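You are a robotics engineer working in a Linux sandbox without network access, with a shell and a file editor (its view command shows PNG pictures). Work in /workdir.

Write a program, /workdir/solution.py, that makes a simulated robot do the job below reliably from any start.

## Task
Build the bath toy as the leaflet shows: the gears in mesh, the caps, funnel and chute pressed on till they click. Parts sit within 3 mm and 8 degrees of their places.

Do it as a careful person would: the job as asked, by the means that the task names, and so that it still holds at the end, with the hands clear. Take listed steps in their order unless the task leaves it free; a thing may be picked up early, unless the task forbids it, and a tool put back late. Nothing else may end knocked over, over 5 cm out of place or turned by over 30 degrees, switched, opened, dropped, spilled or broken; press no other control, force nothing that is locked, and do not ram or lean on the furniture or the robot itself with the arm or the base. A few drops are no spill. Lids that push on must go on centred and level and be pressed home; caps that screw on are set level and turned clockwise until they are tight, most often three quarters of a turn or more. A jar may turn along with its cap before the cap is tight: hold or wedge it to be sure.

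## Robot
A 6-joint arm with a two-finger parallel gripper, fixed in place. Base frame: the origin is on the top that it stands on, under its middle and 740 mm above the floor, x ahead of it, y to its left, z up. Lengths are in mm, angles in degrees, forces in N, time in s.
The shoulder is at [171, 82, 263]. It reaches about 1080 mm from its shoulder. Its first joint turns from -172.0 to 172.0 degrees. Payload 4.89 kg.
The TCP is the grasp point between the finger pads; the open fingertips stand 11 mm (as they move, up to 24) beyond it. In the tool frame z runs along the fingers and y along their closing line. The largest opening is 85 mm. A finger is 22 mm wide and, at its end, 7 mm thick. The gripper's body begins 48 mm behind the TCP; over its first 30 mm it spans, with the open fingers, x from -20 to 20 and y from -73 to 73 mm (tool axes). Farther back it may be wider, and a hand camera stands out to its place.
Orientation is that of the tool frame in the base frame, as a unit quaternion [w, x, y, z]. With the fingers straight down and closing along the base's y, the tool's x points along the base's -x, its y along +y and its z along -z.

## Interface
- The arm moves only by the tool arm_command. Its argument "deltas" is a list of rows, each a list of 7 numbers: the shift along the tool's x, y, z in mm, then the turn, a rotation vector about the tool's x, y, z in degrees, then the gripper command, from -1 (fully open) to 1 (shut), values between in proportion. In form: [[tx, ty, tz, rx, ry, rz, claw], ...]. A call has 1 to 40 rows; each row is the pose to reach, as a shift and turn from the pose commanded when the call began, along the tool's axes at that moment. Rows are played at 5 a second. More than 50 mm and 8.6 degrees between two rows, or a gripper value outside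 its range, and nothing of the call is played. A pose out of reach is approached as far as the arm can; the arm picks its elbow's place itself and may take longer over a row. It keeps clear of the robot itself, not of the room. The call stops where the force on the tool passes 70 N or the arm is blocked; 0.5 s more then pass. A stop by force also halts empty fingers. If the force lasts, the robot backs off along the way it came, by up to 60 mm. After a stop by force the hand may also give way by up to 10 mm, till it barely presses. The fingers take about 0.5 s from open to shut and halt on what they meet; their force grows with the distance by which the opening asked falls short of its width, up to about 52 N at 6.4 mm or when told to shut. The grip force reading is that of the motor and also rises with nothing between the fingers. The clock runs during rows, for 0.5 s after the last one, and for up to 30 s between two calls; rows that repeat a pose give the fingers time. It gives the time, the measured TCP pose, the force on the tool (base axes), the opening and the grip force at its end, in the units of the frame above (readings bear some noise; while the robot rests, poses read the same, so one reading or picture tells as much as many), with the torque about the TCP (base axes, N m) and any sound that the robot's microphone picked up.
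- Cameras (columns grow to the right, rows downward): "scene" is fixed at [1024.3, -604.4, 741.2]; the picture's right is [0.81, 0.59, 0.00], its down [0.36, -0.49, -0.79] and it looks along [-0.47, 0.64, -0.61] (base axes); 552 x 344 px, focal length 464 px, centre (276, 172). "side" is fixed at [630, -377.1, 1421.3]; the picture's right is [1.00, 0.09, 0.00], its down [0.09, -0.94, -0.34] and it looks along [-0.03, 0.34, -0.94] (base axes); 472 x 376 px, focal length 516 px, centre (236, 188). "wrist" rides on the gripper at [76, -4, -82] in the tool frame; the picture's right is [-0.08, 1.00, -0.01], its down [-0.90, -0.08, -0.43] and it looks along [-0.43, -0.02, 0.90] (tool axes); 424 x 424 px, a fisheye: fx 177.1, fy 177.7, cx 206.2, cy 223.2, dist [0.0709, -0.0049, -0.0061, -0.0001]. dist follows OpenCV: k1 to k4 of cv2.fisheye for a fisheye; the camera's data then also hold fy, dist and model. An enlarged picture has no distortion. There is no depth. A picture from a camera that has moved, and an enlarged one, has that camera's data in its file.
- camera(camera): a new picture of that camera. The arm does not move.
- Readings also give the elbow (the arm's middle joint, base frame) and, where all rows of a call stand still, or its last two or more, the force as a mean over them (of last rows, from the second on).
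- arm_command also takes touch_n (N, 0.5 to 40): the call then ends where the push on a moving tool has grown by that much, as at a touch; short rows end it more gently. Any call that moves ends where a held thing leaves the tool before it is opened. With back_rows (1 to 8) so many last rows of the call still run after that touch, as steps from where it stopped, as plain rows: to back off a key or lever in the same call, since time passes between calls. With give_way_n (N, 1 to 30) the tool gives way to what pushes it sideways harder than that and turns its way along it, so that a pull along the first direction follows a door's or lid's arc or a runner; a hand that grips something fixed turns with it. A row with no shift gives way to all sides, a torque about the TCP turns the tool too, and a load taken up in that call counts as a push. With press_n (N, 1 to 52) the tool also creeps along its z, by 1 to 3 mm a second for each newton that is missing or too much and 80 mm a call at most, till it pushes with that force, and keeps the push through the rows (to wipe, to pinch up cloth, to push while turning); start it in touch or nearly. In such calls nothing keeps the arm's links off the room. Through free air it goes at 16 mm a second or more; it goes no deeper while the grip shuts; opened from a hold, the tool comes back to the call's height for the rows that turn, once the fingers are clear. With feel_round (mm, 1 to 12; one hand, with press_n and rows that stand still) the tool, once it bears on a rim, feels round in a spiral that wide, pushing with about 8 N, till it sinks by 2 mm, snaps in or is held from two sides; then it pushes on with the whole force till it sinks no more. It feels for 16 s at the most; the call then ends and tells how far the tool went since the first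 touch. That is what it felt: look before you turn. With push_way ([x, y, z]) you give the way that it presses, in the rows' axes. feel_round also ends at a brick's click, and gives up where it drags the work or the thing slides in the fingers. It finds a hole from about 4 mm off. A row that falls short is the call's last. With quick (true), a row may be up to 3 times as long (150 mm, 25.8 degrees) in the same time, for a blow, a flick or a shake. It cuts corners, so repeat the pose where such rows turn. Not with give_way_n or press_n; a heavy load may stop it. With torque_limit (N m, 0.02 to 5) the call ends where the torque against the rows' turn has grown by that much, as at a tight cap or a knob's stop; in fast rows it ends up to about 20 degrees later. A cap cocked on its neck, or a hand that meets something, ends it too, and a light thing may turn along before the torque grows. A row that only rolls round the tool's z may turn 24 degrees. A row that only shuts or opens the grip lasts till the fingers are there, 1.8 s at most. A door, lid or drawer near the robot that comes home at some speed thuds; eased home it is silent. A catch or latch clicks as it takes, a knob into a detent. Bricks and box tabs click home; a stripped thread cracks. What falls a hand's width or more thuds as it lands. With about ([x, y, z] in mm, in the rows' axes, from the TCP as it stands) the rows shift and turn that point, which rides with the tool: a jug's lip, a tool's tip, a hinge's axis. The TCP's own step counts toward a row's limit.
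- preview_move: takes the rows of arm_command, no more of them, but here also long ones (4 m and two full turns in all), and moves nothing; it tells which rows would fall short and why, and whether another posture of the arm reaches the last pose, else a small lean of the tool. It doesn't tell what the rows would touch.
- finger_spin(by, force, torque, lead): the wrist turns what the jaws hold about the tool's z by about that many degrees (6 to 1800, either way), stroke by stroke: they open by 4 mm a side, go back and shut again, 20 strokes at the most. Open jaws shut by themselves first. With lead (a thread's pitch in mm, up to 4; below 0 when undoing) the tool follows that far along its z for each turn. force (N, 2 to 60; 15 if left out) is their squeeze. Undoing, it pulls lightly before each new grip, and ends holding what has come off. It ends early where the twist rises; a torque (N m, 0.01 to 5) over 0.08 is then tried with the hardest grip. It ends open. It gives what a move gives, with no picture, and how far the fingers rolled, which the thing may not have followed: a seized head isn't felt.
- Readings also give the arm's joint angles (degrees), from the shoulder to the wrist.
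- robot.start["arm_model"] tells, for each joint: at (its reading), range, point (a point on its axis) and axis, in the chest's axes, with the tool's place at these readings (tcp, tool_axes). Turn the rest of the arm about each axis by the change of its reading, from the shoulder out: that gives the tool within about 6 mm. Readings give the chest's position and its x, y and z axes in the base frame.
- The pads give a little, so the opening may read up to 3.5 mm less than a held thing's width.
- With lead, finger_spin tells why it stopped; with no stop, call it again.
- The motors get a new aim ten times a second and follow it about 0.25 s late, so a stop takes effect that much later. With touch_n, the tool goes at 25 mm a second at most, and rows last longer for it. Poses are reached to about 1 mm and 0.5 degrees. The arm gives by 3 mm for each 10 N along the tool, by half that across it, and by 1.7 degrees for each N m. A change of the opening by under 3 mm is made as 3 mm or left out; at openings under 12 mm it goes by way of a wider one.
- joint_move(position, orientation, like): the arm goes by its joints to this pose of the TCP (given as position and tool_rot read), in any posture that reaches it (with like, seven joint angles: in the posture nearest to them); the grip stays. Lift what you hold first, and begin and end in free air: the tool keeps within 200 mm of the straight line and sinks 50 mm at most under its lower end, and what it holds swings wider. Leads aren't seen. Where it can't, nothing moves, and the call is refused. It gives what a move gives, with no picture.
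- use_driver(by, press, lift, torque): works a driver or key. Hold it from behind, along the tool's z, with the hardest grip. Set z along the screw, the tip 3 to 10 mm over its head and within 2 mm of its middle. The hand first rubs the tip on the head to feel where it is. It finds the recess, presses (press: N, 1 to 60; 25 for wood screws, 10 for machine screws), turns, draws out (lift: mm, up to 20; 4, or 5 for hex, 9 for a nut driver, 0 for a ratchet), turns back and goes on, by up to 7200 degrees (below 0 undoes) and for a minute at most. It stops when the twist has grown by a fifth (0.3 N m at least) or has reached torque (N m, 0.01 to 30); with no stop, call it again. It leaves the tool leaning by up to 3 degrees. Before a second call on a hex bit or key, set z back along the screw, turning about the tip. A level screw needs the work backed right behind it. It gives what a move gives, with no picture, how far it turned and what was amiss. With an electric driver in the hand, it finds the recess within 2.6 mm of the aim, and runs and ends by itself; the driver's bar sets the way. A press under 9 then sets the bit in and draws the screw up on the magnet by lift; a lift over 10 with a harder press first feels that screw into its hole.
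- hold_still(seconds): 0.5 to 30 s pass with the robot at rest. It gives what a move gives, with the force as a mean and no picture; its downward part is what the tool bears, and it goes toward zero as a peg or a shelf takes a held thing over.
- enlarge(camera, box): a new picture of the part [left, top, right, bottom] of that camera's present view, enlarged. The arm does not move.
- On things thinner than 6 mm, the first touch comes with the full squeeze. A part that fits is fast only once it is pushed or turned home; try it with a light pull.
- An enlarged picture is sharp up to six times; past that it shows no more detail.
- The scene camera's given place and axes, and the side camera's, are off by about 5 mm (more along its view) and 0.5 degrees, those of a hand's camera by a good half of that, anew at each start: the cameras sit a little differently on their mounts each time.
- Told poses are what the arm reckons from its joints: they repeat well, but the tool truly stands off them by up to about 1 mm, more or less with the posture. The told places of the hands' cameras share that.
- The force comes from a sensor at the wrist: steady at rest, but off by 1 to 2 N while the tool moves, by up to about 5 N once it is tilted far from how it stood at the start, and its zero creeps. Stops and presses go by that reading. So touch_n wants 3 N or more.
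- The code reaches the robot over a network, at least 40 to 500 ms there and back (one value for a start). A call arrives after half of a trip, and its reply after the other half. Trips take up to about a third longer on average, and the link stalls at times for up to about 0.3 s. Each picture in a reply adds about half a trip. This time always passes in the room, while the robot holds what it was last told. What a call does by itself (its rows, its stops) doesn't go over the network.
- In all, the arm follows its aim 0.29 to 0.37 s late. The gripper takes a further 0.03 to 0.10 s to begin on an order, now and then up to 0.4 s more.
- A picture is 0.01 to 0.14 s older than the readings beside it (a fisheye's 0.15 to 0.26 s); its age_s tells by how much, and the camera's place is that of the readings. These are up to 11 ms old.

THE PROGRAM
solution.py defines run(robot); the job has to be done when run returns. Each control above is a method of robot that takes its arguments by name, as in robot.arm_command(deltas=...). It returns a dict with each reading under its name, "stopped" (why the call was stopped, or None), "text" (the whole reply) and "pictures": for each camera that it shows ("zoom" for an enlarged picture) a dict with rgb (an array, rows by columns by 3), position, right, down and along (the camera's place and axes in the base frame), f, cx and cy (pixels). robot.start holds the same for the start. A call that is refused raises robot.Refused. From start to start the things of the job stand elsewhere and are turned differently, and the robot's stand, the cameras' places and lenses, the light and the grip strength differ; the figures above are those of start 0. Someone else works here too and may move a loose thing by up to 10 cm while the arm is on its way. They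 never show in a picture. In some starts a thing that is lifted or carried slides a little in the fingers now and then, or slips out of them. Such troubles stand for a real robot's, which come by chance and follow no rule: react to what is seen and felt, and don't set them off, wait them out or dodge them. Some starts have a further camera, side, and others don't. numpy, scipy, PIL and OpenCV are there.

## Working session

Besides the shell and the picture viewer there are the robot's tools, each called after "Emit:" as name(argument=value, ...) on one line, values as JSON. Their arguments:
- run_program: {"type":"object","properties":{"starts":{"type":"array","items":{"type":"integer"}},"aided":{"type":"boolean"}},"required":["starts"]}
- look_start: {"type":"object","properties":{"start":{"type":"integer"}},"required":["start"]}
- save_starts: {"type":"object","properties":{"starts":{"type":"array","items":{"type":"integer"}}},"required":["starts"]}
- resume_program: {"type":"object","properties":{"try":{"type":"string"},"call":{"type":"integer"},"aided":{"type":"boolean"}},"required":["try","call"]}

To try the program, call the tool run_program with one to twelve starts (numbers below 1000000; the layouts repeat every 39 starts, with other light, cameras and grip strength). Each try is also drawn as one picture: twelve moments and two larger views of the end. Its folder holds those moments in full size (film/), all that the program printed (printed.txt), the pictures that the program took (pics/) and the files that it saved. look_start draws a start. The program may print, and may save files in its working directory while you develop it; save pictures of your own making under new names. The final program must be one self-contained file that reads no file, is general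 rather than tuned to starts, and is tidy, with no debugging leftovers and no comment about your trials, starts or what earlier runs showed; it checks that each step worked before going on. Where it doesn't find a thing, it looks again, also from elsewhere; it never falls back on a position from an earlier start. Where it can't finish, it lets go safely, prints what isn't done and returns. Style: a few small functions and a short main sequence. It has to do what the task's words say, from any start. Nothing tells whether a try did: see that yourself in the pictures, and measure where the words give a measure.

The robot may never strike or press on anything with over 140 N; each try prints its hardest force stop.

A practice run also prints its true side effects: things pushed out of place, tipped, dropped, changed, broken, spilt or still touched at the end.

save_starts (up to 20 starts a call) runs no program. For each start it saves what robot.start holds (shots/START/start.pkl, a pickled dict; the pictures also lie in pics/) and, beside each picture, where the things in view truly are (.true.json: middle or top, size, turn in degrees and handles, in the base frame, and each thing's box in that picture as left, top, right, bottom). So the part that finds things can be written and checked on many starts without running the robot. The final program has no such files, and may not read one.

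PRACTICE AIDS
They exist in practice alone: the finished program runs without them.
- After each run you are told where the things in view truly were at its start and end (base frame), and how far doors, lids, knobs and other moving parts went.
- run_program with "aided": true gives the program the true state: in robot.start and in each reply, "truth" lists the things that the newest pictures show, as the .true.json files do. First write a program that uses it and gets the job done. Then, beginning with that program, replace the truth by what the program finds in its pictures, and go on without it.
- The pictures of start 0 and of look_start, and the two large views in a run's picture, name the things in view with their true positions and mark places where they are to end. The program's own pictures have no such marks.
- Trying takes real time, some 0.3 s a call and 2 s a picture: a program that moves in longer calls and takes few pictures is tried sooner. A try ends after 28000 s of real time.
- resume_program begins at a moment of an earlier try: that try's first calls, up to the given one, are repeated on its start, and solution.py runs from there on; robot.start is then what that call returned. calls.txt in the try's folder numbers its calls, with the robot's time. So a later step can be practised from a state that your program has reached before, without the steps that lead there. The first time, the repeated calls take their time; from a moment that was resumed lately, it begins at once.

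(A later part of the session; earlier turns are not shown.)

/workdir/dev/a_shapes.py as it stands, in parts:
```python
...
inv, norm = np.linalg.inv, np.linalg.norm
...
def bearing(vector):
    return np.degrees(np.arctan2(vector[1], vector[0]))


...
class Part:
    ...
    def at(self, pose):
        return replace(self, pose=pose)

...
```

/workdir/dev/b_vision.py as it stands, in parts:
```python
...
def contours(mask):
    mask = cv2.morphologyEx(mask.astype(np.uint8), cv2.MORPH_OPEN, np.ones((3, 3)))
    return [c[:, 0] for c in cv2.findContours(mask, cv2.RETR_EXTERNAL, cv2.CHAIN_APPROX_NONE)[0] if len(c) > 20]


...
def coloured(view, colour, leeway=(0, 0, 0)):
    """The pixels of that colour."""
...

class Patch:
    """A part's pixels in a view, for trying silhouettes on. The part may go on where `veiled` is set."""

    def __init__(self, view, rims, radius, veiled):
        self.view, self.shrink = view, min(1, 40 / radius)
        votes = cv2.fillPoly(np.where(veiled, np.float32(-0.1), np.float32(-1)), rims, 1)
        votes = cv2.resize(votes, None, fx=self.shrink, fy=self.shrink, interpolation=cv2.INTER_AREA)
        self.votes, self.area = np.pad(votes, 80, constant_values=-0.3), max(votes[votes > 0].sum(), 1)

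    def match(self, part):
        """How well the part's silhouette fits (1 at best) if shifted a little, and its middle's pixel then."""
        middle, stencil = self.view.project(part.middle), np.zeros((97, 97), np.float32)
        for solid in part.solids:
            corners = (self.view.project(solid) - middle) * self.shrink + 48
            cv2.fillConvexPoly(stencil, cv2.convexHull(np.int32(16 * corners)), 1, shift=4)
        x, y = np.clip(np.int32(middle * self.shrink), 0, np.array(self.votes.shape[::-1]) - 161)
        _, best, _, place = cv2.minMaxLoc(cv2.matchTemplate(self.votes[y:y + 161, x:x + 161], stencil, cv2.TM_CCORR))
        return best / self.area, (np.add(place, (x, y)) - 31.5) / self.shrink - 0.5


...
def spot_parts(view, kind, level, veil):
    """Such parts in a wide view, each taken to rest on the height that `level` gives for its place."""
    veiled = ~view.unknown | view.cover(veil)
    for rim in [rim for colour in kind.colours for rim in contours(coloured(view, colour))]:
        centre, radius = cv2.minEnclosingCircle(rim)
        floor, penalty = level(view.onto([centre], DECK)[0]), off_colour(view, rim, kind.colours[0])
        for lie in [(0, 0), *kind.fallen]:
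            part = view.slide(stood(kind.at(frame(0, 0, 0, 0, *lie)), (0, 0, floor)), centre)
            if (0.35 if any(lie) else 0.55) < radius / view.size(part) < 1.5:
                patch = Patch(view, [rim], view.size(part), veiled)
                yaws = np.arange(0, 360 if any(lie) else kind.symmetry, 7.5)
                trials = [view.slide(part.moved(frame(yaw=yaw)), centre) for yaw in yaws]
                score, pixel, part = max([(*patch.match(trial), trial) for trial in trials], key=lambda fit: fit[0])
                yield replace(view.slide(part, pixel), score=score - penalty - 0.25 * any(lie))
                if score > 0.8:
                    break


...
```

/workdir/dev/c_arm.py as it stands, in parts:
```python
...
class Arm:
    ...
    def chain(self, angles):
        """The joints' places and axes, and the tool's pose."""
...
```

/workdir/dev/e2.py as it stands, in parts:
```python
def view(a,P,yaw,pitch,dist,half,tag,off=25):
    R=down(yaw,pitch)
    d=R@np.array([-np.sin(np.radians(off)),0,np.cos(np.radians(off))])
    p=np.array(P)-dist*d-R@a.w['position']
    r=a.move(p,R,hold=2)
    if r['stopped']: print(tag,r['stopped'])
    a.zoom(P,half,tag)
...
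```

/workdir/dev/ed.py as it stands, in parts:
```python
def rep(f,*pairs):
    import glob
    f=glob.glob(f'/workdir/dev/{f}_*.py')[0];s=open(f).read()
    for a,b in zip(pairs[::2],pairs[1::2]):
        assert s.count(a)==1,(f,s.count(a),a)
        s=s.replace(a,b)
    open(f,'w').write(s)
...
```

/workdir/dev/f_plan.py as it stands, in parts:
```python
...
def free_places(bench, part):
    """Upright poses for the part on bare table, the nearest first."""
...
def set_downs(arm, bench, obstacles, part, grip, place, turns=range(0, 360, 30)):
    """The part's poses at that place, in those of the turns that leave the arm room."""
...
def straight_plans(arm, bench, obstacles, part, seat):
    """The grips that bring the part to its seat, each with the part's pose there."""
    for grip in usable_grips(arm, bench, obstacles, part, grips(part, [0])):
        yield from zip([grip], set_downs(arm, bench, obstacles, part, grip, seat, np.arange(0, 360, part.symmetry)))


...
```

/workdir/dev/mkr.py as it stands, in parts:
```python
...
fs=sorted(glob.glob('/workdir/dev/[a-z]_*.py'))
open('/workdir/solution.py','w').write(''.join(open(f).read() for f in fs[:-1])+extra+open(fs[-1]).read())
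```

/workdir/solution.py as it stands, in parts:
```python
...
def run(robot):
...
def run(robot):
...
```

```bash
cd /workdir && cat dev/c_*.py dev/d_*.py dev/e_*.py
```

```text
# ---------------------------------------------------------------- the robot

ROBOT_STAND = [box((-124, 154), (-219, 134), (68, 104)), lathe([(112, -15), (112, 72)], sides=16),
               lathe([(86, 100), (72, 330)], 60, 0, sides=16), lathe([(42, 100), (42, 900)], -90, -165, sides=8)]
WRIST = (0, 0, -242)  # in the tool frame


def fingertip(gap):
    """How far the fingertips stand beyond the TCP at that opening."""
    return np.sqrt(57 ** 2 - (gap / 2 - 5) ** 2) - 32.5


def hand_shape(gap):
    """Pads, fingers, knuckles and links of both sides, and the palm, in the tool frame."""
    y, z = gap / 2, fingertip(gap)
    side = [box((-11, 11), (y, y + 7), (z - 38, z)), box((-11, 11), (y + 7, y + 14), (z - 42, z - 6)),
            np.r_[box((-19, 19), (y, y + 12), (z - 42,)), box((-14, 14), (y + 33,), (z - 50,)),
                  box((-20, 20), (5, 62 + y / 4), (-80,))]]
    return side + [s * [1, -1, 1] for s in side] + [box((-38, 38), (-40, 40), (-80, -63))]


def hand_balls(gap, lens):
    """Balls that fill the hand and its camera, in the tool frame."""
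    y, z = gap / 2, fingertip(gap)
    side = [(x, y + 3.5, z - 3.5 - up, 3.5) for x in (-7.5, -2.5, 2.5, 7.5) for up in range(0, 36, 5)]
    side += [(x, y + 10.5, z - 10 - up, 3.5) for x in (-7.5, -2.5, 2.5, 7.5) for up in range(0, 31, 5)]
    side += [(x, *place, 10) for x in (-10, 0, 10) for place in
             ((y + 9, z - 47), (y + 22, z - 52), (35 + 0.6 * y, -50), (52 + y / 4, -70), (50 + y / 4, -90))]
    body = [(0, 0, -up, 40) for up in range(85, 210, 20)] + [(-40, 0, -75, 26), (-40, 0, -105, 26)]
    return np.r_[side, np.array(side) * [1, -1, 1, 1], body, [(*(lens + [5, 0, -11]), 25)]]


class Arm:
    """Kinematics, plain moves, the grip and the hand camera."""

    def __init__(self, robot):
        self.robot, self.reading, self.claw = robot, robot.start, -1.0
        self.heard = ""  # the sounds of the present step
        self.model = {key: np.array(value, float) for key, value in robot.start["arm_model"].items()}
        self.lens = robot.start["pictures"]["wrist"]
        self.camera = inv(self.pose) @ camera_pose(self.lens)
        self.mount = np.eye(4)  # from the camera's told pose to its true one
        self.white = np.ones(3)
        self.held = None  # the part in the fingers, posed in the tool frame
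        self.barred = []  # places of the wrist for which the arm has found no posture

    @property
    def pose(self):
        pose = frame(*self.reading["position"])
        pose[:3, :3] = Rotation.from_quat(np.roll(self.reading["tool_rot"], -1)).as_matrix()
        return pose

    @property
    def gap(self):
        return self.reading["finger_gap"]

    @property
    def clicked(self):
        return any(sound in self.heard.split("pop")[-1] for sound in ("snap", "click"))

    def chain(self, angles):
        """The joints' places and axes, and the tool's pose."""
        model, moved, places, axes = self.model, frame(*self.reading["chest position"]), [], []
        for point, axis, angle in zip(model["point"], model["axis"], np.radians(angles - model["at"])):
            places.append(put(moved, point))
            axes.append(moved[:3, :3] @ axis)
            turn = moved[:3, :3] @ cv2.Rodrigues(axis * angle)[0]
            moved[:3] = np.c_[turn, places[-1] - turn @ point]
        moved[:3] = np.c_[moved[:3, :3] @ model["tool_axes"].T, put(moved, model["tcp"])]
        return np.array(places), np.array(axes), moved

    def solve(self, pose):
        """The joint angles, elbow up, for a pose; None if it is out of easy reach."""
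        wrist = put(pose, WRIST)
        if sum(norm(place - wrist) < 15 for place in self.barred) >= 3:
            return None
        outward = bearing(wrist - self.model["point"][0]) - 20
        angles = np.array([outward, 30, 0, 105, 135, 90, wrap(outward - bearing(pose[:, 1]) + 90)])
        for _ in range(16):
            places, axes, tool = self.chain(angles)
            miss = np.r_[pose[:3, 3] - tool[:3, 3], 300 * cv2.Rodrigues(pose[:3, :3] @ tool[:3, :3].T)[0][:, 0]]
            if norm(miss) < 0.3:
                angles[6] = wrap(angles[6])
                low, high = self.model["range"].T + [[4, 4, 0, 12, 4, 195, 6], [-4, -4, 0, -6, -4, -15, -6]]
                return angles if np.all((low <= angles) & (angles <= high)) else None
            slopes = np.c_[np.cross(axes, tool[:3, 3] - places), 300 * axes]
            step = np.degrees(slopes @ np.linalg.solve(slopes.T @ slopes + np.eye(6), miss))
            angles = angles + step / max(1, abs(step).max() / 25)
        return None

    def hand(self, tool, gap):
        """Balls that fill the hand at that pose."""
        balls = hand_balls(gap, self.camera[:3, 3])
        return np.c_[put(tool, balls[:, :3]), balls[:, 3]]

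    def balls(self, angles, gap, load=None):
        """Balls that fill the elbow, the forearm, the wrist and the hand, and the corners of its load."""
        places, axes, tool = self.chain(angles)
        bends = [places[3] + 165 * axes[3], *places[3:6], put(tool, WRIST)]
        links = np.concatenate([np.linspace(a, b, int(norm(b - a) / 30) + 2) for a, b in zip(bends, bends[1:])])
        corners = load.moved(tool).corners if load else np.zeros((0, 3))
        return np.r_[as_balls(bends, 58), as_balls(links, 46), self.hand(tool, gap), as_balls(corners)]

    def rows(self, poses):
        rows, last = [], np.zeros(3)
        for step in inv(self.pose) @ poses:
            turn = turn_of(step)
            last = min(turn, turn * (1 - 360 / (norm(turn) + 1e-9)), key=lambda way: norm(way - last))
            rows.append(np.r_[step[:3, 3], last, self.claw].tolist())
        return rows

    def shortfall(self, poses):
        """Why the arm would fall short on its way through the poses; empty if it would not."""
        reply = self.robot.preview_move(deltas=self.rows(poses[::-(len(poses) // 40 + 1)][::-1]))
        if "would fall short" in reply: print("    PREVIEW", reply["text"][:200])  #D
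        why = reply.get("would fall short", "")
        if "no clear posture" in why:
            self.barred.append(put(poses[-1], WRIST))
        return why

    def play(self, poses, **options):
        """Goes through the poses; tells whether it got to the end."""
        for first in range(0, len(poses), 20):
            self.reading = self.robot.arm_command(deltas=self.rows(poses[first:first + 20]), **options)
            self.heard += str(self.reading.get("heard", ""))
            if "out of reach" in self.reading["text"]:
                self.barred += 2 * [put(poses[-1], WRIST)]
                return False
            if self.reading["stopped"]:
                return False
        return True

    def line(self, goal, step=25, **options):
        """Goes straight to the goal, `step` mm a row."""
        here = self.pose
        way = inv(here) @ goal
        count = int(max(norm(way[:3, 3]) / step, norm(turn_of(way)) / 6)) + 1
        return self.play([here @ share(way, (k + 1) / count) for k in range(count)], **options)

    def rise(self, height, step=15):
        return self.line(frame(z=height) @ self.pose, step)

    def settle(self, goal, point=(0, 0, 20), within=0.8):
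        """Corrects the pose till that point of the tool is where the goal puts it."""
        for gain in (1, 0.7, 0.5, 0.5):
            miss = put(goal, point) - put(self.pose, point)
            askew = norm(turn_of(inv(self.pose) @ goal)) > 0.7
            if norm(miss * [1, 1, 0.5]) < within and not askew:
                return
            self.line(goal if askew else frame(*gain * miss) @ self.pose, 10)

    def jaws(self, gap):
        self.claw = float(np.clip(1 - gap / 42.5, -1, 1))
        if not self.play([self.pose] * 3):
            self.play([self.pose] * 3)

    def zoom(self, point, radius, hiding=()):
        """A view from the hand camera of the ball round that point."""
        lens, local = self.lens, put(inv(self.pose @ self.camera), point)
        sides = np.arctan2(local[:2], local[2])[:, None] + np.arctan(radius / norm(local)) * np.linspace(-1, 1, 5)
        window = np.stack(np.meshgrid(*np.tan(np.clip(sides, -0.85, 0.85))), -1)
        slope = norm(window, axis=2, keepdims=True) + 1e-9
        bent = np.arctan(slope) * (1 + lens["dist"][0] * np.arctan(slope) ** 2)
        pixels = window / slope * bent * lens["f"] + [lens["cx"], lens["cy"]]
        part = [pixels[:, 0, 0].max(), pixels[0, :, 1].max(), pixels[:, -1, 0].min(), pixels[-1, :, 1].min()]
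        self.robot.hold_still(seconds=0.5)
        reply = self.robot.enlarge(camera="wrist", box=[round(v) for v in part])
        hand = [solid + 2 * np.sign(solid - solid.mean(0)) for solid in hand_shape(self.gap)]
        return View(reply["pictures"]["zoom"], self.mount, self.white, placed(self.pose, hand) + list(hiding))



# ---------------------------------------------------------------- ways through the air

def raised(arm, angles, height):
    """A posture like this one with the TCP at least that high, drawn toward the middle of the reach."""
    pose = arm.chain(angles)[2]
    if pose[2, 3] >= height:
        return angles
    outward = pose[:2, 3] - arm.model["point"][0, :2]
    for part in (0, 0.1, 0.2, 0.35, 0.5):
        result = arm.solve(frame(*outward * part * (550 / norm(outward) - 1), height - pose[2, 3]) @ pose)
        if result is not None and abs(result[6] - angles[6]) < 90:
            return result
    return angles


def route(arm, obstacles, goal, then=()):
    """The lowest clear way to the goal from which the arm can go on to the poses in `then`; else None."""
    def gaps(angles):  # to each solid: the elbow's, and that of all the rest
        return np.minimum.reduceat(obstacles.gaps(arm.balls(angles, arm.gap, arm.held)), [0, 1])

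    start, end = np.array(arm.reading["joint angles"]), arm.solve(goal)
    if end is None:
        return None
    room = np.minimum(22, np.minimum(gaps(start), gaps(end)) - 3)
    for height in (0, 110, 150, 200, 260, 320, 390):
        corners, postures = [start, raised(arm, start, height), raised(arm, end, height), end], []
        for a, b in zip(corners, corners[1:]):
            probes = [arm.chain(angles)[2] for angles in np.linspace(a, b, 9)]
            steps = [inv(p) @ q for p, q in zip(probes, probes[1:])]
            pace = max(max(norm(step[:3, 3]) / 40, norm(turn_of(step)) / 6.5) for step in steps)
            postures += list(np.linspace(a, b, int((16 if arm.held else 8) * pace) + 2)[1:])
        halfway = [(a + b) / 2 for a, b in zip([start] + postures, postures)]
        if all(np.all(gaps(angles) > room) for angles in postures + halfway):
            way = [arm.chain(angles)[2] for angles in postures]
            shortfall = arm.shortfall(way + list(then))
            if not shortfall:
                return way
            if "no clear posture" in shortfall:
                break
    return None


def follow(arm, way):
    if way is None:
        raise Trouble("there is no clear way")
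    if not arm.play(way) or norm((arm.pose - way[-1])[:3, 3]) > 12:
        raise Trouble(arm.reading["stopped"] or "the arm fell short")


def lookouts(arm, obstacles, point, distance, slant, yaw, pitch):
    """Clear poses with the camera on the point, those nearest to the wished distance and direction first."""
    options = product((0, 25, -25, 50, -50, 80, -80, 115, -115, 150, -150, 180),
                      (0, 12, -12, 24, -24), (0, -15, 15, -30), (0, 70, 150))
    for turn, aside, lean, back in sorted(options, key=lambda option: np.abs(option) @ (0.25, 1, 1.5, 0.33)):
        sight = put(frame(pitch=-slant - aside), [0, 0, distance + back])
        pose = frame(*point, yaw + turn, pitch + lean) @ DOWN @ frame(*(-sight - arm.camera[:3, 3]))
        if -16 < slant + aside < 36 and obstacles.clearance(arm.hand(pose, arm.gap)) > 22:
            angles = arm.solve(pose)
            if angles is not None and obstacles.clearance(arm.balls(angles, arm.gap)) > 22:
                yield pose


def go_look(arm, obstacles, point, distance, slant=10, yaw=None, pitch=0):
    yaw = bearing(arm.pose[:, 1]) - 90 if yaw is None else yaw
    for pose in islice(lookouts(arm, obstacles, point, distance, slant, yaw, pitch), 60):
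        if way := route(arm, obstacles, pose):
            return follow(arm, way)
    raise Trouble("there is no clear way to a place to look from")


# ---------------------------------------------------------------- finding things

BOARD_VIEWS = [(-140, 70, 230, -5, 0), (-140, -60, 190, 25, 0), (-50, -70, 230, -5, -12), (-50, 60, 190, 25, 0),
               (40, 70, 230, -5, 0), (40, -60, 190, 25, 12), (130, -70, 230, -5, 0), (130, 60, 190, 25, 0)]
NEAR_PLACES = [(0, 130), (-320, 130), (-320, -170), (0, -170), (320, -170), (320, 130)]
ALL_PLACES = [(x * way, y) for y, way in ((-240, 1), (0, -1), (240, 1)) for x in range(-550, 551, 220)]


class Bench:
    """What is known of the table: the board, the leaflet and the parts."""

    def __init__(self, board, scale):
        self.board, self.scale = board, scale
        self.leaflet, self.loose = [], []
        self.built = {}  # for each step that is done, its part

    def on_board(self, shape):
        return placed(self.board, scaled(shape, self.scale))

    def height(self, nominal):
        return self.board[2, 3] + nominal * self.scale

    def level(self, point):
        """The height of the board or the table under a point."""
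        return self.height(DECK * np.all(abs(put(inv(self.board), point)[:2]) < self.scale * SLAB[0].max(0)[:2]))

    def obstacles(self, but=None, also=()):
        wide = (-2000, 2000)
        room = [box(wide, wide, (-100, 0)), box(wide, (485, 900), wide), box((770, 1200), wide, wide)]
        parts = [part.corners for part in [*self.built.values(), *self.loose, *also] if part is not but]
        return Obstacles(placed(self.board, room) + ROBOT_STAND + self.on_board(SLAB + POSTS) + self.leaflet + parts)

    def zoom(self, arm, point, radius):
        """A view without the fixed things that could be taken for parts."""
        view = arm.zoom(point, radius, self.leaflet + ROBOT_STAND[:2] + self.on_board(POSTS + FEET))
        for part in self.built.values():
            view.unknown &= coloured(view, part.colours[0], (-25, 25, -0.2)) & view.cover([part.corners]) == 0
        return view

    def notice(self, view):
        """Brings the list of loose parts up to date with a wide view."""
        def same(part, other):
            apart = view.project(part.middle) - view.project(other.middle)
            return min(norm(part.middle - other.middle) / other.radius, norm(apart) / view.size(other)) < 0.75

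        kinds = [kind.sized(self.scale) for kind in {step[0] for step in STEPS if step not in self.built}]
        unseen = [part for part in self.loose if sample(view.free, view.project(part.corners)[None]).mean() < 0.9]
        seen = [part for kind in kinds for part in spot_parts(view, kind, self.level, self.on_board(SLAB))
                if np.all(abs(put(inv(self.board), part.middle)[:2] - [0, 40]) < [680, 410])]
        self.loose = []
        for part in sorted(unseen + seen, key=lambda part: -part.score):
            if part.score > 0.4 and not any(same(part, other) for other in self.loose):
                self.loose.append(part)
        print("    loose", [(p.name, round(float(p.score), 2), *p.middle[:2].round().tolist()) for p in self.loose])  #D

    def guess(self, kind, misses=()):
        """The likeliest loose part of that kind, but none where near looks have missed it three times."""
        return next((part for part in self.loose if part.name == kind.name
                     and sum(norm(part.middle - miss) < 30 for miss in misses) < 3), None)


def overviews(arm):
    """Wide views of the table: those of the fixed cameras, then the hand's from high above."""
    yield from [View(picture) for name, picture in arm.robot.start["pictures"].items() if name != "wrist"]
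    start = arm.pose
    for turn in (0, 25, -25, 50):
        arm.line(frame(yaw=turn) @ start, 40)
        yield arm.zoom(put(arm.pose, [0, 0, 400]), 480)


def find_board(arm):
    """The bench with the rough places of the board and the leaflet, checked from the hand camera."""
    views = []
    arm.rise(max(350 - arm.pose[2, 3], 0))
    for view in overviews(arm):
        views.append(view)
        if not (spotted := spot_board(view)):
            continue
        bench = Bench(*spotted)
        bench.leaflet = spot_leaflet(views, bench.board)[0]
        go_look(arm, bench.obstacles(), bench.board[:3, 3], 430, 15, bearing(bench.board[:, 3]))
        view = arm.zoom(bench.board[:3, 3], 200)
        if spotted := spot_board(view):
            bench.board, bench.scale = spotted
            if agreement(view, bench.on_board(SLAB)) > 0.5:
                return bench
    raise Trouble("the board is nowhere to be seen")


def measure_board(arm, bench):
    """Measures the leaflet, then the board and the hand camera's mount and colours from all sides."""
    face = bench.leaflet[0][:4].mean(0)
    go_look(arm, bench.obstacles(), face, 370, 25, bearing(bench.board[:, 1]), -15)
    views = [arm.zoom(face, 290)]
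    leaflet, likeness = spot_leaflet(views, bench.board)
    print("leaflet", likeness, abs(leaflet[0] - bench.leaflet[0]).max(0))  #D
    if likeness > 0.3:
        bench.leaflet = leaflet
    middle, outward = put(bench.board, [-25, 0, 30]), bearing(bench.board[:, 3])
    for turn, aside, distance, slant, pitch in BOARD_VIEWS:
        point = put(frame(*middle, outward + turn), [0, aside, 0])
        go_look(arm, bench.obstacles(), point, distance, slant, outward + turn, pitch)
        views.append(arm.zoom(middle, 105))
    slack = [10, 10, 10, 5, 0, 0, 0.05, 3, 3, 4, 0.4, 0.4, 0.4]
    shapes = [scaled(shape, bench.scale) for shape in (SLAB, POSTS)]
    board, scale, arm.mount = refine(shapes, bench.board, views[1:], slack, (26, 18, 12, 8, 5, 3, 3))
    for view in views:
        view.pose = view.pose @ arm.mount
    posts = placed(board, scaled(shapes[1], scale))
    print("board", board[:3, 3].round(2), round(bench.scale * scale, 4), arm.mount[:3, 3].round(2), turn_of(arm.mount).round(2), np.round([agreement(view, posts) for view in views[1:]], 2))  #D
    if np.median([agreement(view, posts) for view in views[1:]]) < 0.5:
        raise Trouble("the board's axles and pegs could not be measured")
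    bench.board, bench.scale = board, bench.scale * scale
    tips = [post[post[:, 2] > post[:, 2].max() - 0.1].mean(0) for post in posts]
    paper = np.linspace(*(0.97 * bench.leaflet[0][[0, 2]] + 0.03 * bench.leaflet[0][[3, 1]]), 8)
    arm.white = colour_cast(views, np.r_[tips, paper])
    print("white", arm.white)  #D
    arm.robot.extra.update(board=bench.board, scale=bench.scale, mount=arm.mount, leaflet=bench.leaflet, white=arm.white)  #D


def scan(arm, bench, point, distance=400, turn=0):
    """Notes the loose parts round a point, if it can be seen."""
    with suppress(Trouble):
        go_look(arm, bench.obstacles(), point, distance, yaw=bearing(point) + turn)
        bench.notice(bench.zoom(arm, point, 0.53 * distance))


def examine(arm, bench, guess):
    """The exact pose of a part that was spotted, from two near views; None if it is not there."""
    views = []
    for slant in (-10, 25):
        go_look(arm, bench.obstacles(), guess.middle, 210, slant)
        views.append(bench.zoom(arm, guess.middle, guess.radius + 20))
    part = measure_part(views, guess, bench.level(guess.middle), bench.on_board(SLAB))
    print("  found", part.name, part.middle.round(1), "tilt", round(tilt_of(part.pose)), "score", round(part.score, 2))  #D
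    arm.robot.extra.setdefault("drawn", []).append((len(arm.robot.log), part.solids))  #D
    return part if part.score > 0.45 and part.corners[:, 2].min() > bench.height(-5) else None


def find_part(arm, bench, kind):
    """A loose part of that kind with its exact pose: where it was last seen, else anywhere on the table."""
    places, misses = iter(NEAR_PLACES + ALL_PLACES), []
    while len(misses) < 20:
        if guess := bench.guess(kind, misses):
            scan(arm, bench, guess.middle, 270, (0, 70, -70)[len(misses) % 3])
            with suppress(Trouble):
                if (near := bench.guess(kind, misses)) and (part := examine(arm, bench, near)):
                    bench.loose[bench.loose.index(near)] = part
                    return part
            misses.append((near or guess).middle)
        elif place := next(places, None):
            scan(arm, bench, put(bench.board, [*place, 0]))
        else:
            break
    raise Trouble(f"no {kind.name} is to be found")
```

```bash
cd /workdir && cat dev/f_*.py dev/g_*.py; cat dev/z_wrap.py; cat dev/mk.sh dev/ed.py
```

```text
# ---------------------------------------------------------------- choosing a grip

OPEN_BY, LOOSE_BY = 13, 7  # how much wider than a part the jaws open to take it and to leave it
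CARRY = 90  # the nominal height of a carried part's underside


@dataclass
class Grip:
    tool: np.ndarray  # the tool's pose in the part's frame
    width: float
    cost: float = 0

    @property
    def opening(self):
        return min(self.width + OPEN_BY, 85)


def grips(part, pitches):
    """The ways to hold the part with the fingers leaning by one of these angles."""
    yaws, rolls = ((0, 180), range(-20, 21, 10)) if part.symmetry == 360 else (range(0, 360, 15), (0,))
    for rank, (y, floor, width) in enumerate(part.grips):
        for yaw, pitch, roll, aside in product(yaws, pitches, rolls if any(pitches) else (0,), (0, -4, 4)):
            shift, lean = np.clip(pitch / 6, -5, 5), np.radians(abs(pitch))
            pivot = frame(0, y, floor + 6 * np.cos(lean) + (11 - abs(shift)) * np.sin(lean), yaw)
            tool = pivot @ frame(aside, pitch=pitch, roll=roll) @ DOWN @ frame(shift, 0, 6 - fingertip(width))
            yield Grip(tool, width, 4 * rank + abs(pitch) / 3 + 2 * abs(roll) + abs(aside))


def upright_lean(part, tool):
    """How far and which way the hand has to lean to stand the part up; part way, if it holds top and bottom."""
    lies = [(0, 0)] if abs(tool[2, 1]) < 0.5 else part.fallen[1:]
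    up = min([(frame(0, 0, 0, 0, *lie) @ tool)[2] for lie in lies], key=lambda up: up[2])
    return bearing((-up[2], norm(up[:2]))), frame(yaw=bearing(up))


def side_grips(arm, part):
    """The ways to hold a part from any side that is up; those that soonest stand it up cost the least."""
    body = Obstacles(part.shape)
    yaws = (0,) if part.symmetry == 360 else bearing(part.pose[2]) + np.arange(0, 180, 22.5)
    for (a, b), yaw, pitch, flip in product(part.holds, yaws, range(-175, 180, 10), (0, 180)):
        x, y, z = b - a
        width, roll = norm(b - a), bearing((np.hypot(x, y), z))
        pads = frame(yaw=yaw) @ frame(*(a + b) / 2, bearing((y, -x)), roll=roll) @ frame(pitch=pitch) @ DOWN
        lean = 180 - tilt_of(part.pose @ pads)
        for shift, depth in product((0, -4, 4, -8, 8), (8, 4)) if lean < 63 else ():
            tool = pads @ frame(shift, 0, depth - fingertip(width), flip)
            if body.clearance(arm.hand(tool, width + LOOSE_BY)) > 1:
                effort = max(upright_lean(part, tool)[0], 45) + max(lean, 45) / 2 + roll / 2
                yield Grip(tool, width, effort + abs(shift) - depth)


def backed(tool, height):
    """The tool's pose, drawn back along its fingers till it is that much higher."""
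    return tool @ frame(z=height / min(tool[2, 2], -0.5))


def has_room(arm, obstacles, tool, gap, lift):
    """Whether the arm can come down to that pose from `lift` higher up."""
    if obstacles.clearance(np.concatenate([arm.hand(backed(tool, z), gap) for z in (0, lift / 4, lift / 2)])) < 0.5:
        return False
    low, high = arm.solve(tool), arm.solve(backed(tool, lift))
    return (low is not None and high is not None and abs(low - high).max() < 90
            and obstacles.clearance(arm.balls(low, gap)) > 0 and obstacles.clearance(arm.balls(high, gap)) > 8)


def way_out(bench, part):
    """The least level shift that draws the part out from under the board, the stand or the paddle wheel."""
    def plan(points):
        return cv2.convexHull(points.reshape(-1, 3)[:, :2].astype(np.float32))

    corners, margin = part.corners, lathe([(3, 0)], sides=8)
    wheel = [other.solids[2] for other in bench.built.values() if other.name == WHEEL.name]
    pairs = [(plan(low[:, None] + margin), plan(roof)) for roof in bench.on_board(SLAB) + ROBOT_STAND[:1] + wheel
             if len(low := corners[corners[:, 2] < roof[:, 2].min() + 1])]
    for shift in sorted(np.float32(list(product(range(-60, 61, 2), repeat=2))), key=norm):
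        if not any(cv2.intersectConvexConvex(low + shift, roof)[0] > 0 for low, roof in pairs):
            return frame(*shift)
    return frame()


def lift_of(bench, part):
    return max(bench.height(CARRY) - part.corners[:, 2].min(), 20)


def free_places(bench, part):
    """Upright poses for the part on bare table, the nearest first."""
    obstacles = bench.obstacles(but=part)
    points = put(bench.board, box(range(-400, 401, 40), range(-280, 161, 40), (0,)))
    ring = np.concatenate([lathe([(r, 12)], sides=16) for r in np.linspace(5, part.radius + 35, 6)])
    points = [p for p in points if 400 < norm(p[:2]) < 800 and obstacles.clearance(as_balls(p + ring)) > 10]
    return [frame(*point) for point in sorted(points, key=lambda point: norm(point - part.middle))[:12:2]]


def set_downs(arm, bench, obstacles, part, grip, place, turns=range(0, 360, 30)):
    """The part's poses at that place, in those of the turns that leave the arm room."""
    def roll(goal):
        tools = [pose @ grip.tool for pose in (part.pose, goal)]
        return abs(wrap(np.subtract(*[bearing(tool[:, 1]) - bearing(tool[:, 3]) for tool in tools])))

    lift = lift_of(bench, part.at(place))
    goals = sorted([frame(*place[:3, 3], turn) @ frame(*-place[:3, 3]) @ place for turn in turns], key=roll)
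    return (goal for goal in goals if has_room(arm, obstacles, goal @ grip.tool, grip.width + LOOSE_BY, lift))


def usable_grips(arm, bench, obstacles, part, candidates):
    """Those grips for which the arm has room where the part lies, the best first."""
    options, freed = [], part.moved(way_out(bench, part)).corners
    for grip in candidates:
        tool = part.pose @ grip.tool
        room = obstacles.clearance(arm.hand(tool, grip.opening))
        if room > 0.5:
            roll = abs(wrap(bearing(tool[:, 1]) - bearing(arm.pose[:, 1])))
            options.append((grip.cost - 1.5 * min(room, 6) + roll / 90, grip))
    for _, grip in sorted(options, key=lambda option: option[0]):
        tool = part.pose @ grip.tool
        lifted = np.concatenate([freed + (backed(tool, z) - tool)[:3, 3] for z in range(10, 70, 10)])
        if (tilt_of(tool) > 170 or obstacles.clearance(as_balls(lifted)) > 0) and has_room(
                arm, obstacles, tool, grip.opening, lift_of(bench, part)):
            yield grip


def straight_plans(arm, bench, obstacles, part, seat):
    """The grips that bring the part to its seat, each with the part's pose there."""
    for grip in usable_grips(arm, bench, obstacles, part, grips(part, [0])):
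        yield from zip([grip], set_downs(arm, bench, obstacles, part, grip, seat, np.arange(0, 360, part.symmetry)))


def detours(arm, bench, obstacles, part, seat):
    """The grips that bring the part to a place where it can be gripped better, each with its pose there."""
    places = free_places(bench, part)
    turns = bearing(seat[:, 0]) + np.arange(-90, 91 if part.symmetry == 360 else 270, 30)
    for grip in islice(usable_grips(arm, bench, obstacles, part, grips(part, range(-60, 61, 12))), 40):
        goals = (goal for place in places for goal in islice(set_downs(arm, bench, obstacles, part, grip, place, turns), 1))
        yield from zip([grip], (goal for goal in goals if any(straight_plans(arm, bench, obstacles, part.at(goal), seat))))


def rightings(arm, bench, obstacles, part, seat):
    """The grips that turn a fallen part toward upright, the long way round if need be, each with its pose then."""
    places = free_places(bench, part)
    options = product(islice(usable_grips(arm, bench, obstacles, part, side_grips(arm, part)), 60), (60, 52, 42, -60))
    for grip, most in sorted(options, key=lambda option: option[0].cost - option[1]):
        lean, way = upright_lean(part, grip.tool)
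        turned = DOWN @ way @ frame(pitch=min(lean, most)) @ inv(grip.tool @ way)
        resting = stood(part.at(turned), (0, 0, 0)).pose
        goals = (goal for place in places for goal in set_downs(arm, bench, obstacles, part, grip, place @ resting))
        yield from zip([grip], goals)


def choose_grip(arm, bench, part, seat):
    """A grip, the pose to which it brings the part, and the arm's way to above the part."""
    arm.jaws(part.grips[0][2] + OPEN_BY)
    for plans in (straight_plans, detours, rightings):
        for grip, goal in islice(plans(arm, bench, bench.obstacles(but=part), part, seat), 15):
            tool = part.pose @ grip.tool
            way = route(arm, bench.obstacles(), backed(tool, lift_of(bench, part)), [backed(tool, z) for z in (30, -2)])
            if way is not None:
                return grip, goal, way
    raise Trouble(f"the {part.name} can't be gripped where it lies")


# ---------------------------------------------------------------- handling parts

def take(arm, bench, part, grip):
    """Grips the part, after a last look at it, and lifts it."""
    if abs(arm.gap - grip.opening) > 2:
        arm.jaws(grip.opening)
    arm.line(backed(part.pose @ grip.tool, 40))
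    now = fitted(part, [arm.zoom(part.middle, part.radius + 20, ROBOT_STAND[:1])], [2, 2, 0, 2])
    print("  last look", (now.middle - part.middle).round(1), round(now.score, 2))  #D
    if now.score < 0.35 * part.score or norm(now.middle - part.middle) > 4:
        raise Trouble(f"the {part.name} has moved")
    tool = frame(*(now.middle - part.middle) / 2) @ part.pose @ grip.tool
    arm.settle(backed(tool, 30))
    free = arm.line(tool, 5, touch_n=6)
    if norm((arm.pose - tool)[:3, 3]) > 4.5:
        raise Trouble(f"the fingers did not get down beside the {part.name}")
    if not free:
        arm.rise(2)
    held = part.at(inv(arm.pose) @ tool @ inv(grip.tool))
    for gap in (grip.width - 1, 0):
        arm.jaws(gap)
        if abs(arm.gap - grip.width) > 4 or norm(arm.reading["wrist_force"]) > 20:
            raise Trouble(f"the fingers missed the {part.name}")
    arm.held = held
    bench.loose.remove(part)
    freed = frame(z=1) @ way_out(bench, part) @ arm.pose
    for pose in (freed, backed(freed, lift_of(bench, part))):
        if not arm.line(pose, 5, touch_n=10):
            raise Trouble(f"the {part.name} could not be lifted")


def look_in_hand(arm):
    """Measures how the part sits in the fingers: as it was gripped, or slid and turned between the pads."""
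    held, pads = arm.held.moved(arm.pose), arm.pose @ frame(z=fingertip(arm.gap) - 8)
    view = arm.zoom(held.middle, held.radius + 15)
    kept = fitted(held, [view], [1, 1, 0, 2], pads)
    if held.name == CAP.name:
        slid = [fitted(kept, [view], [5, 1, 5], pads)]
    else:
        hinge = frame(yaw=bearing(pads[:, 1]))
        turns = [hinge @ frame(roll=tilt) @ inv(hinge) for tilt in range(-40, 41, 5)]
        turned = best_turns([patch_of(view, held, [])], held, turns)[0]
        slid = [fitted(part, [view], [5, 1, 5, 5, 10], pads) for part in (kept, turned)]
    arm.robot.truth_in_hand(arm)  #D
    for f in [kept] + slid:  #D
        print("  in hand", round(f.score, 2), (inv(pads) @ f.pose @ inv(held.pose) @ pads)[:3, 3].round(1), turn_of(inv(pads) @ f.pose @ inv(held.pose) @ pads).round(1))  #D
    unmoved = norm(kept.middle - held.middle) < 1.8
    best = max([kept] + slid, key=lambda part: part.score + 0.15 * (part is kept and unmoved))
    arm.robot.extra.setdefault("drawn", []).append((len(arm.robot.log), best.solids))  #D
    if best.score < 0.3:
        raise Trouble(f"the {held.name} does not sit right in the fingers")
    arm.held = best.moved(inv(arm.pose))


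def bring(arm, bench, goal, above):
    """Carries the held part to that height above its goal and lines it up."""
    def tool(height):
        return frame(z=height) @ goal @ inv(arm.held.pose)

    follow(arm, route(arm, bench.obstacles(), tool(lift_of(bench, arm.held.at(goal)))))
    if not arm.line(tool(above + 6), 5, touch_n=6):
        arm.rise(10)
    if arm.gap < 8:
        raise Trouble(f"the {arm.held.name} has slipped out")
    look_in_hand(arm)
    arm.settle(tool(above), arm.held.pose[:3, 3], 0.5)


def lower(arm, goal):
    """Lowers the held part till it bears on something; tells how far above its goal that is."""
    def short():
        return (arm.pose @ arm.held.pose)[2, 3] - goal[2, 3]

    arm.line(frame(z=-short() - 4) @ arm.pose, 3, touch_n=6)
    print("  lower", round(short(), 1), ((arm.pose @ arm.held.pose)[:2, 3] - goal[:2, 3]).round(1))  #D
    if arm.gap < 8:
        raise Trouble(f"the {arm.held.name} has slipped out")
    return short()


def release(arm, bench):
    """Opens the fingers and draws back, straight up if there is no room behind; gives the part as it was left."""
    part, arm.held = arm.held and arm.held.moved(arm.pose), None
    arm.jaws(arm.gap + LOOSE_BY + 1)
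    roomy = has_room(arm, bench.obstacles(), backed(arm.pose, 50), arm.gap, 10)
    arm.line(backed(arm.pose, 60) if roomy else frame(z=60) @ arm.pose, 12)
    arm.jaws(85)
    return part


def carry_off(arm, bench, like, planned=()):
    """Carries the held part to above a planned pose, else to any free place, as far tilted as `like`."""
    obstacles, part, grip = bench.obstacles(), arm.held.moved(arm.pose), Grip(inv(arm.held.pose), arm.gap)
    resting = stood(part.at(like), (0, 0, 0)).pose
    others = [set_downs(arm, bench, obstacles, part, grip, place @ resting) for place in free_places(bench, part)]
    for goal in islice(chain(planned, *others), 25):
        if way := route(arm, obstacles, frame(z=50) @ goal @ grip.tool):
            follow(arm, way)
            return goal
    raise Trouble(f"there is no way to a free place for the {part.name}")


def slip_on(arm, seat):
    """Lowers the held part over its post, turning a gear till its teeth drop into mesh."""
    part, short = arm.held, lower(arm, seat)
    if short > part.bore - 2.5:
        arm.play([arm.pose] * 5, press_n=9, feel_round=4)
        print("  feel", arm.reading.get("the tool went since the first touch"))  #D
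        arm.rise(1.5)
        short = lower(arm, seat)
    if short > part.bore - 2.5:
        raise Trouble(f"the {part.name} does not go over its post")
    for _ in range(9 if part.teeth else 0):
        if short < 3.5:
            return
        spin = frame(z=2.5, yaw=np.copysign(6.5, arm.reading["joint angles"][6]))
        axle = frame(*(arm.pose @ part.pose)[:3, 3])
        arm.line(axle @ spin @ inv(axle) @ arm.pose)
        short = lower(arm, seat)


def press(arm, forces):
    """Pushes down harder and harder till something has clicked, and once more; tells whether it did."""
    for force in forces:
        arm.play([arm.pose] * 6, press_n=force)
        if arm.clicked:
            arm.play([arm.pose] * 6, press_n=max(force, 20))
            return True
    return False


def press_home(arm, bench, part):
    """Presses on the part with the fingertips."""
    y, height, gap = part.push
    obstacles = bench.obstacles()
    tools = [part.pose @ frame(0, y, height + fingertip(gap), yaw) @ DOWN for yaw in range(90, 450, 180 if gap else 30)]
    tools = [tool for tool in tools if has_room(arm, obstacles, backed(tool, 3), gap, 50)]
    if not tools:
        raise Trouble(f"there is no room to press the {part.name}")
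    tool = min(tools, key=lambda tool: norm(turn_of(inv(arm.pose) @ tool)))
    arm.jaws(gap)
    follow(arm, route(arm, bench.obstacles(also=[part]), frame(z=50) @ tool))
    arm.settle(frame(z=12) @ tool)
    arm.line(frame(z=-3) @ tool, 3, touch_n=5)
    press(arm, (14, 24, 30, 35, 41, 46, 50, 52))
    print("  pressed", arm.clicked, (arm.pose - tool)[:3, 3].round(1))  #D
    arm.rise(60)
    arm.jaws(85)


def inspect(arm, bench, part):
    """The part as it is seen on its seat; None if two looks don't show it there."""
    spins = [part.at(part.pose @ frame(yaw=yaw)) for yaw in np.arange(0, part.symmetry % 360 + 1, 3.75)]
    for turn in (0, np.copysign(80, arm.reading["joint angles"][6])):
        go_look(arm, bench.obstacles(also=[part]), part.middle, 220, 28, bearing(arm.pose[:, 1]) - 90 + turn)
        view = arm.zoom(part.middle, part.radius + 20)
        seen = fitted(max(spins, key=lambda spin: agreement(view, spin.solids)), [view], [1, 1, 5, 3])
        print("  inspect", (seen.middle - part.middle).round(1), round(seen.score, 2))  #D
        if seen.score > 0.45 and norm(seen.middle - part.middle) < 4.5:
            return seen
    return None


def mount(arm, bench, seat):
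    """Puts the held part on its seat and lets go of it; tells whether it was pressed home."""
    bring(arm, bench, seat, arm.held.bore + 4)
    slip_on(arm, seat)
    home = len(arm.held.push) and press(arm, (10, 18, 24))
    release(arm, bench)
    return home


def recover(arm, bench):
    """Frees the hand after a mishap and looks at what lies under it and on the board."""
    if arm.held and arm.gap > 8:
        with suppress(Trouble):
            arm.rise(lift_of(bench, arm.held.moved(arm.pose)))
            carry_off(arm, bench, arm.pose @ arm.held.pose)
        with suppress(Trouble):
            lower(arm, bench.board)
    below = [*put(arm.pose, [0, 0, 20])[:2], bench.height(0)]
    release(arm, bench)
    scan(arm, bench, below, 330)
    scan(arm, bench, bench.board[:3, 3], turn=40)


def fetch(arm, bench, seated):
    """Brings a loose part of that kind to the seat, by way of a handier place if need be."""
    for _ in range(6):
        part = find_part(arm, bench, seated)
        grip, goal, way = choose_grip(arm, bench, part, seated.pose)
        print("  grip", round(180 - tilt_of(grip.tool)), grip.cost, goal[:3, 3].round())  #D
        follow(arm, way)
        take(arm, bench, part, grip)
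        if np.allclose(goal[:, 3], seated.pose[:, 3]):
            return mount(arm, bench, goal)
        lower(arm, carry_off(arm, bench, goal, [goal]))
        bench.loose.insert(0, release(arm, bench))


def add_part(arm, bench, step, doubt):
    """Does one step of the leaflet, beginning anew after a mishap. In doubt, it looks at the seat first."""
    kind, *place, yaw = step
    seated = kind.sized(bench.scale).at(bench.board @ frame(*np.multiply(place, bench.scale), yaw))
    for attempt in range(8):
        print("STEP", kind.name)  #D
        try:
            seen = (doubt or attempt) and inspect(arm, bench, seated)
            home = not seen and fetch(arm, bench, seated)
            if not (seen := seen or inspect(arm, bench, seated)):
                raise Trouble(f"the {kind.name} is not on its seat")
            bench.loose = [part for part in bench.loose if norm(part.middle[:2] - seen.middle[:2]) > 25]
            if kind.push and not home:
                press_home(arm, bench, seated)
                if not (arm.clicked or doubt):
                    raise Trouble(f"the {kind.name} did not click")
            return seen
        except Trouble as trouble:
            print(f"Trying again: {trouble}")
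            recover(arm, bench)
    raise Trouble(f"the {kind.name} could not be fitted")


def build(arm, bench):
    """Goes through the leaflet; where something is heard to pop off, through the pressed parts once more."""
    for rounds in range(4):
        for step in STEPS:
            arm.heard = ""
            if step not in bench.built or rounds and step[0].push:
                bench.built.pop(step, None)
                bench.built[step] = add_part(arm, bench, step, rounds > 0)
            if "pop" in arm.heard:
                break
        else:
            return
    raise Trouble("parts keep popping off")


def run(robot):
    arm, bench = Arm(robot), None
    try:
        bench = find_board(arm)
        measure_board(arm, bench)
        for place in NEAR_PLACES:
            scan(arm, bench, put(bench.board, [*place, 0]))
        build(arm, bench)
        print("The bath toy is built.")
    except Trouble as trouble:
        left = [step[0].name for step in STEPS if not (bench and step in bench.built)]
        print(f"Not done: {', '.join(left)} ({trouble}).")
    arm.rise(40)


import pickle as _pickle, time as _time, sys as _sys, io as _io, builtins as _b
np.set_printoptions(suppress=True)
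_run = run
_KN={'stopped','text','t','position','tool_rot','wrist_force','wrist_torque','finger_gap','grasp_force','joint angles','elbow',"joints allow a turn about the tool's z of",'chest position','chest axes','pictures','mean force','truth'}
class _Proxy:
    def __init__(s, robot, out):
        s.robot, s.start, s.Refused, s.log, s.tag, s.extra, s.out = robot, robot.start, robot.Refused, [], '', {}, out
    def truth_in_hand(s, arm):
        t=s.log[-1]['r'].get('truth')
        if not t: return
        t=t['things'] if isinstance(t,dict) else t
        h=arm.held.moved(arm.pose);c=h.corners;m=(c.min(0)+c.max(0))/2 if h.symmetry<360 else h.middle
        t=min(t,key=lambda t:norm(np.subtract(t['centre'],m)))
        s.out.write(f"  TRUTH {t['name']} d{(arm.pose[:3,:3].T@np.subtract(t['centre'],m)).round(1)} tilt {t['tilt']}\n")
    def __getattr__(s, name):
        def f(**kw):
            st=[];fr=_sys._getframe(1)
            while fr and fr.f_code.co_name!='run': st.append(fr.f_code.co_name);fr=fr.f_back
            try: r = getattr(s.robot, name)(**kw)
            except s.Refused as e:
                s.out.write(f'REFUSED {name} {e}\n');s.log.append(dict(name=name,kw=kw,r=None,err=str(e),tag=s.tag,stack=st));raise
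            s.log.append(dict(name=name, kw=kw, r=r, tag=s.tag, stack=st))
            if name=='arm_command' or r.get('heard'):
                s.out.write(f"    #{len(s.log)} t{r['t']} {'<'.join(st[:3])} n{len(kw.get('deltas',[]))} { {k:v for k,v in kw.items() if k!='deltas'} or ''} p{r['position']} f{r['wrist_force']} g{r['finger_gap']} {(r['stopped'] or '')[:70]} { {k:v for k,v in r.items() if k not in _KN and not k.startswith('stopped')} or ''}\n")
            elif name=='enlarge': s.out.write(f"    #{len(s.log)} pic {'<'.join(st[1:3])}\n")
            return r
        return f
def run(robot):
    global print
    if 'wrist' not in robot.start['pictures']:
        for c in ('scene','wrist'): robot.start['pictures'].update(robot.camera(camera=c)['pictures'])
    out=_io.StringIO();p = _Proxy(robot,out);t=_time.process_time()
    print=lambda *a,**k:_b.print(*a,file=out)
    try: _run(p)
    finally:
        _pickle.dump(dict(start=robot.start, log=p.log, **p.extra), open('log.pkl', 'wb'))
        open('trace.txt','w').write(out.getvalue())
        _b.print('\n'.join(l[:150] for l in out.getvalue().splitlines() if l.startswith(('Trying','REFUSED','Not done','The bath')))[-450:],'cpu',round(_time.process_time()-t))
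cd /workdir; cat dev/[a-z]_*.py > solution.py; python3 -m pyflakes solution.py 2>/dev/null | head; python3 -c "import runpy;runpy.run_path('solution.py')"; wc -l solution.py
def rep(f,*pairs):
    import glob
    f=glob.glob(f'/workdir/dev/{f}_*.py')[0];s=open(f).read()
    for a,b in zip(pairs[::2],pairs[1::2]):
        assert s.count(a)==1,(f,s.count(a),a)
        s=s.replace(a,b)
    open(f,'w').write(s)
def redef(f,name,new):
    import glob,re
    f=glob.glob(f'/workdir/dev/{f}_*.py')[0];s=open(f).read()
    m=re.search(r'^( *)(def|class) '+name+r'\b.*\n(?:(?:\1 +.*|)\n)*',s,re.M);assert m,name
    body=m.group(0);tail=body[len(body.rstrip('\n')):]
    open(f,'w').write(s[:m.start()]+(new.strip('\n')+tail if new.strip() else '')+s[m.end():])
```

```bash
cd /workdir && cat dev/tscan.py && python3 - <<'E'
exec(open('dev/ed.py').read())
rep('b','''class Patch:''','''def stands_out(view, rim):
    """Whether the patch within the rim differs from its surroundings by more than a sheen on the table does."""
    inside = cv2.fillPoly(np.zeros(view.hue.shape, np.uint8), [rim], 1)
    ring = cv2.dilate(inside, np.ones((9, 9))) > cv2.dilate(inside, np.ones((3, 3)))
    steps = (view.colour[ring & view.free] - np.median(view.colour[inside > 0], axis=0)) * [1, 1, 1, 0.1]
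    return len(steps) > 0 and np.median(norm(steps, axis=1)) > 0.018


class Patch:''',
'''    for rim in [rim for colour in kind.colours for rim in contours(coloured(view, colour))]:''',
'''    for rim in [rim for colour in kind.colours for rim in contours(coloured(view, colour)) if stands_out(view, rim)]:''')
E
sh dev/mk.sh; time OMP_NUM_THREADS=1 python3 dev/tscan.py 032
```

```text
"""replays scans: misses and false finds"""
exec(open('/workdir/dev/ld.py').read())
import builtins,multiprocessing as mp
NM={'paddle wheel':'paddle wheel','large gear':'large gear','small gear':'small gear','hub cap':'cap','toy funnel':'funnel','water chute':'chute'}
def built_at(D,run):
    import re
    n=-1;out={};prev=None;k=0;fail=False
    for l in open(f'/workdir/runs/{run}/trace.txt'):
        m=re.match(r' +#(\d+)',l)
        if m: out[int(m[1])]=max(n,0)
        if l.startswith('Trying'): fail=True
        if l.startswith('STEP'):
            n+=not fail;fail=False
    return out
def bview(arm,b,D,k):
    class Rb:
        def hold_still(s,**kw): pass
        def enlarge(s,**kw): return D['log'][k-1]['r']
    arm.robot=Rb();v=b.zoom(arm,put(arm.pose,[0,0,200]),50);v.rgb=np.ascontiguousarray(D['log'][k-1]['r']['pictures']['zoom']['rgb']);v.k=k
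    return v
def one(run):
    global print
    print=lambda *a,**k:0
    D=load(run);NB=built_at(D,run);n=0;miss=[];false=[];cnt=0
    for k,c in enumerate(D['log'],1):
        if c['name']!='enlarge' or 'scan' not in c['stack']: continue
        cnt+=1
        if cnt>40: break
        arm,b=state(D,k,NB[k]);v=bview(arm,b,D,k);b.notice(v)
        T=[t for t in things(D,k) if t['name'] in NM]
        for t in T:
            if t['foot_top_z'][0]>b.height(8): continue
            p=true_part(t,b.scale)
            if sample(v.free,v.project(p.corners)[None]).mean()>=0.9:
                n+=1
                if not any(q.name==p.name and norm((q.middle-p.middle)[:2])<15 for q in b.loose): miss.append((k,p.name))
        for q in b.loose:
            if not any(NM[t['name']]==q.name and norm(q.middle[:2]-t['centre'][:2])<30 for t in T+[t for t in things(D,1) if t['name'] in NM]): false.append((k,q.name,round(float(q.score),2),*put(inv(b.board),q.middle)[:2].round().astype(int).tolist()))
    return f'{run} n={n} miss {miss[:8]} {len(miss)} false {false[:6]} {len(false)}'
if __name__=='__main__':
    cv2.setNumThreads(1)
    runs=[r.split('/')[-1] for a in sys.argv[1:] for r in sorted(glob.glob(f'/workdir/runs/{a.replace(":","_start")}'+('' if ':' in a else '_start*')))]
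    for l in mp.Pool(4).imap(one,runs): builtins.print(l)
1416 solution.py
032_start39 n=24 miss [] 0 false [(67, 'funnel', 0.83, 334, 353), (290, 'funnel', 0.69, 315, 292)] 2
032_start40 n=48 miss [] 0 false [(68, 'funnel', 0.82, 527, 35), (525, 'funnel', 0.82, 527, 36), (564, 'funnel', 0.78, 524, 23)] 3
032_start41 n=19 miss [] 0 false [(62, 'funnel', 0.52, 423, -33)] 1
032_start42 n=25 miss [] 0 false [(54, 'funnel', 0.73, -345, -3)] 1
032_start43 n=30 miss [(71, 'cap')] 1 false [] 0
032_start44 n=34 miss [] 0 false [] 0
032_start45 n=38 miss [] 0 false [] 0
032_start46 n=29 miss [] 0 false [] 0
032_start47 n=24 miss [] 0 false [] 0
032_start48 n=26 miss [] 0 false [] 0
032_start52 n=25 miss [] 0 false [(66, 'funnel', 0.53, 310, 364), (66, 'large gear', 0.44, 561, 70), (367, 'funnel', 0.42, -196, 47)] 3
032_start53 n=29 miss [(368, 'chute')] 1 false [(66, 'funnel', 0.61, 547, 40)] 1
real	0m52.579s
user	1m43.311s
sys	0m0.343s
```

```bash
cd /workdir && cat > dev/final.py <<'E'
import glob,re,subprocess
s=''.join(open(f).read() for f in sorted(glob.glob('/workdir/dev/[a-g]_*.py')))
s='\n'.join(l for l in s.split('\n') if not l.rstrip().endswith('#D'))
s=re.sub(r'\n+(# -{20,})',r'\n\n\n\1',s)
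s=re.sub(r'\n{4,}','\n\n\n',s).rstrip('\n')+'\n'
open('/workdir/solution.py','w').write(s)
print(len(s.split('\n')),'lines; long:',[(i+1,len(l)) for i,l in enumerate(s.split('\n')) if len(l)>120])
names=set(re.findall(r'^\s*(?:def|class) (\w+)',s,re.M))|set(re.findall(r'\b([A-Z][A-Z_]{2,})\b',s))
print('used once:',[n for n in names if len(re.findall(r'\b'+n+r'\b',s))<2])
subprocess.run('python3 -m pyflakes solution.py; python3 -c "import runpy;runpy.run_path(\'solution.py\')"',shell=True,cwd='/workdir')
E
python3 dev/final.py; awk 'length>120{print FILENAME": "FNR": "$0}' dev/[a-g]_*.py | grep -v '#D$'
```

```text
1356 lines; long: [(423, 123), (1088, 124), (1089, 123)]
used once: ['MORPH_CLOSE', 'ZYX', 'MORPH_OPEN', 'RETR_EXTERNAL', 'INTER_LINEAR', 'INTER_AREA', 'CHAIN_APPROX_NONE', 'TM_CCORR']
dev/b_vision.py: 190:     guess = min(product(np.arange(-2.5, 2.6, 0.25), np.arange(0.6, 3.7, 0.25), np.arange(-1.2, 1.3, 0.4), [0]), key=misfit)
dev/f_plan.py: 135:         goals = (goal for place in places for goal in islice(set_downs(arm, bench, obstacles, part, grip, place, turns), 1))
dev/f_plan.py: 136:         yield from zip([grip], (goal for goal in goals if any(straight_plans(arm, bench, obstacles, part.at(goal), seat))))
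python3.13: No module named pyflakes
```

```bash
cd /workdir && python3 - <<'E'
exec(open('dev/ed.py').read())
rep('b','''    guess = min(product(np.arange(-2.5, 2.6, 0.25), np.arange(0.6, 3.7, 0.25), np.arange(-1.2, 1.3, 0.4), [0]), key=misfit)
''','''    guesses = product(np.arange(-2.5, 2.6, 0.25), np.arange(0.6, 3.7, 0.25), np.arange(-1.2, 1.3, 0.4), [0])
    guess = min(guesses, key=misfit)
''')
rep('f','''    places = free_places(bench, part)
    turns = bearing(seat[:, 0])''','''    def handy(goal):
        return any(straight_plans(arm, bench, obstacles, part.at(goal), seat))

    places = free_places(bench, part)
    turns = bearing(seat[:, 0])''',
'''        goals = (goal for place in places for goal in islice(set_downs(arm, bench, obstacles, part, grip, place, turns), 1))
        yield from zip([grip], (goal for goal in goals if any(straight_plans(arm, bench, obstacles, part.at(goal), seat))))
''','''        goals = chain(*[islice(set_downs(arm, bench, obstacles, part, grip, place, turns), 1) for place in places])
        yield from zip([grip], filter(handy, goals))
''')
E
python3 dev/final.py
```

```text
1360 lines; long: []
used once: ['INTER_AREA', 'ZYX', 'RETR_EXTERNAL', 'TM_CCORR', 'CHAIN_APPROX_NONE', 'MORPH_CLOSE', 'MORPH_OPEN', 'INTER_LINEAR']
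python3.13: No module named pyflakes
```

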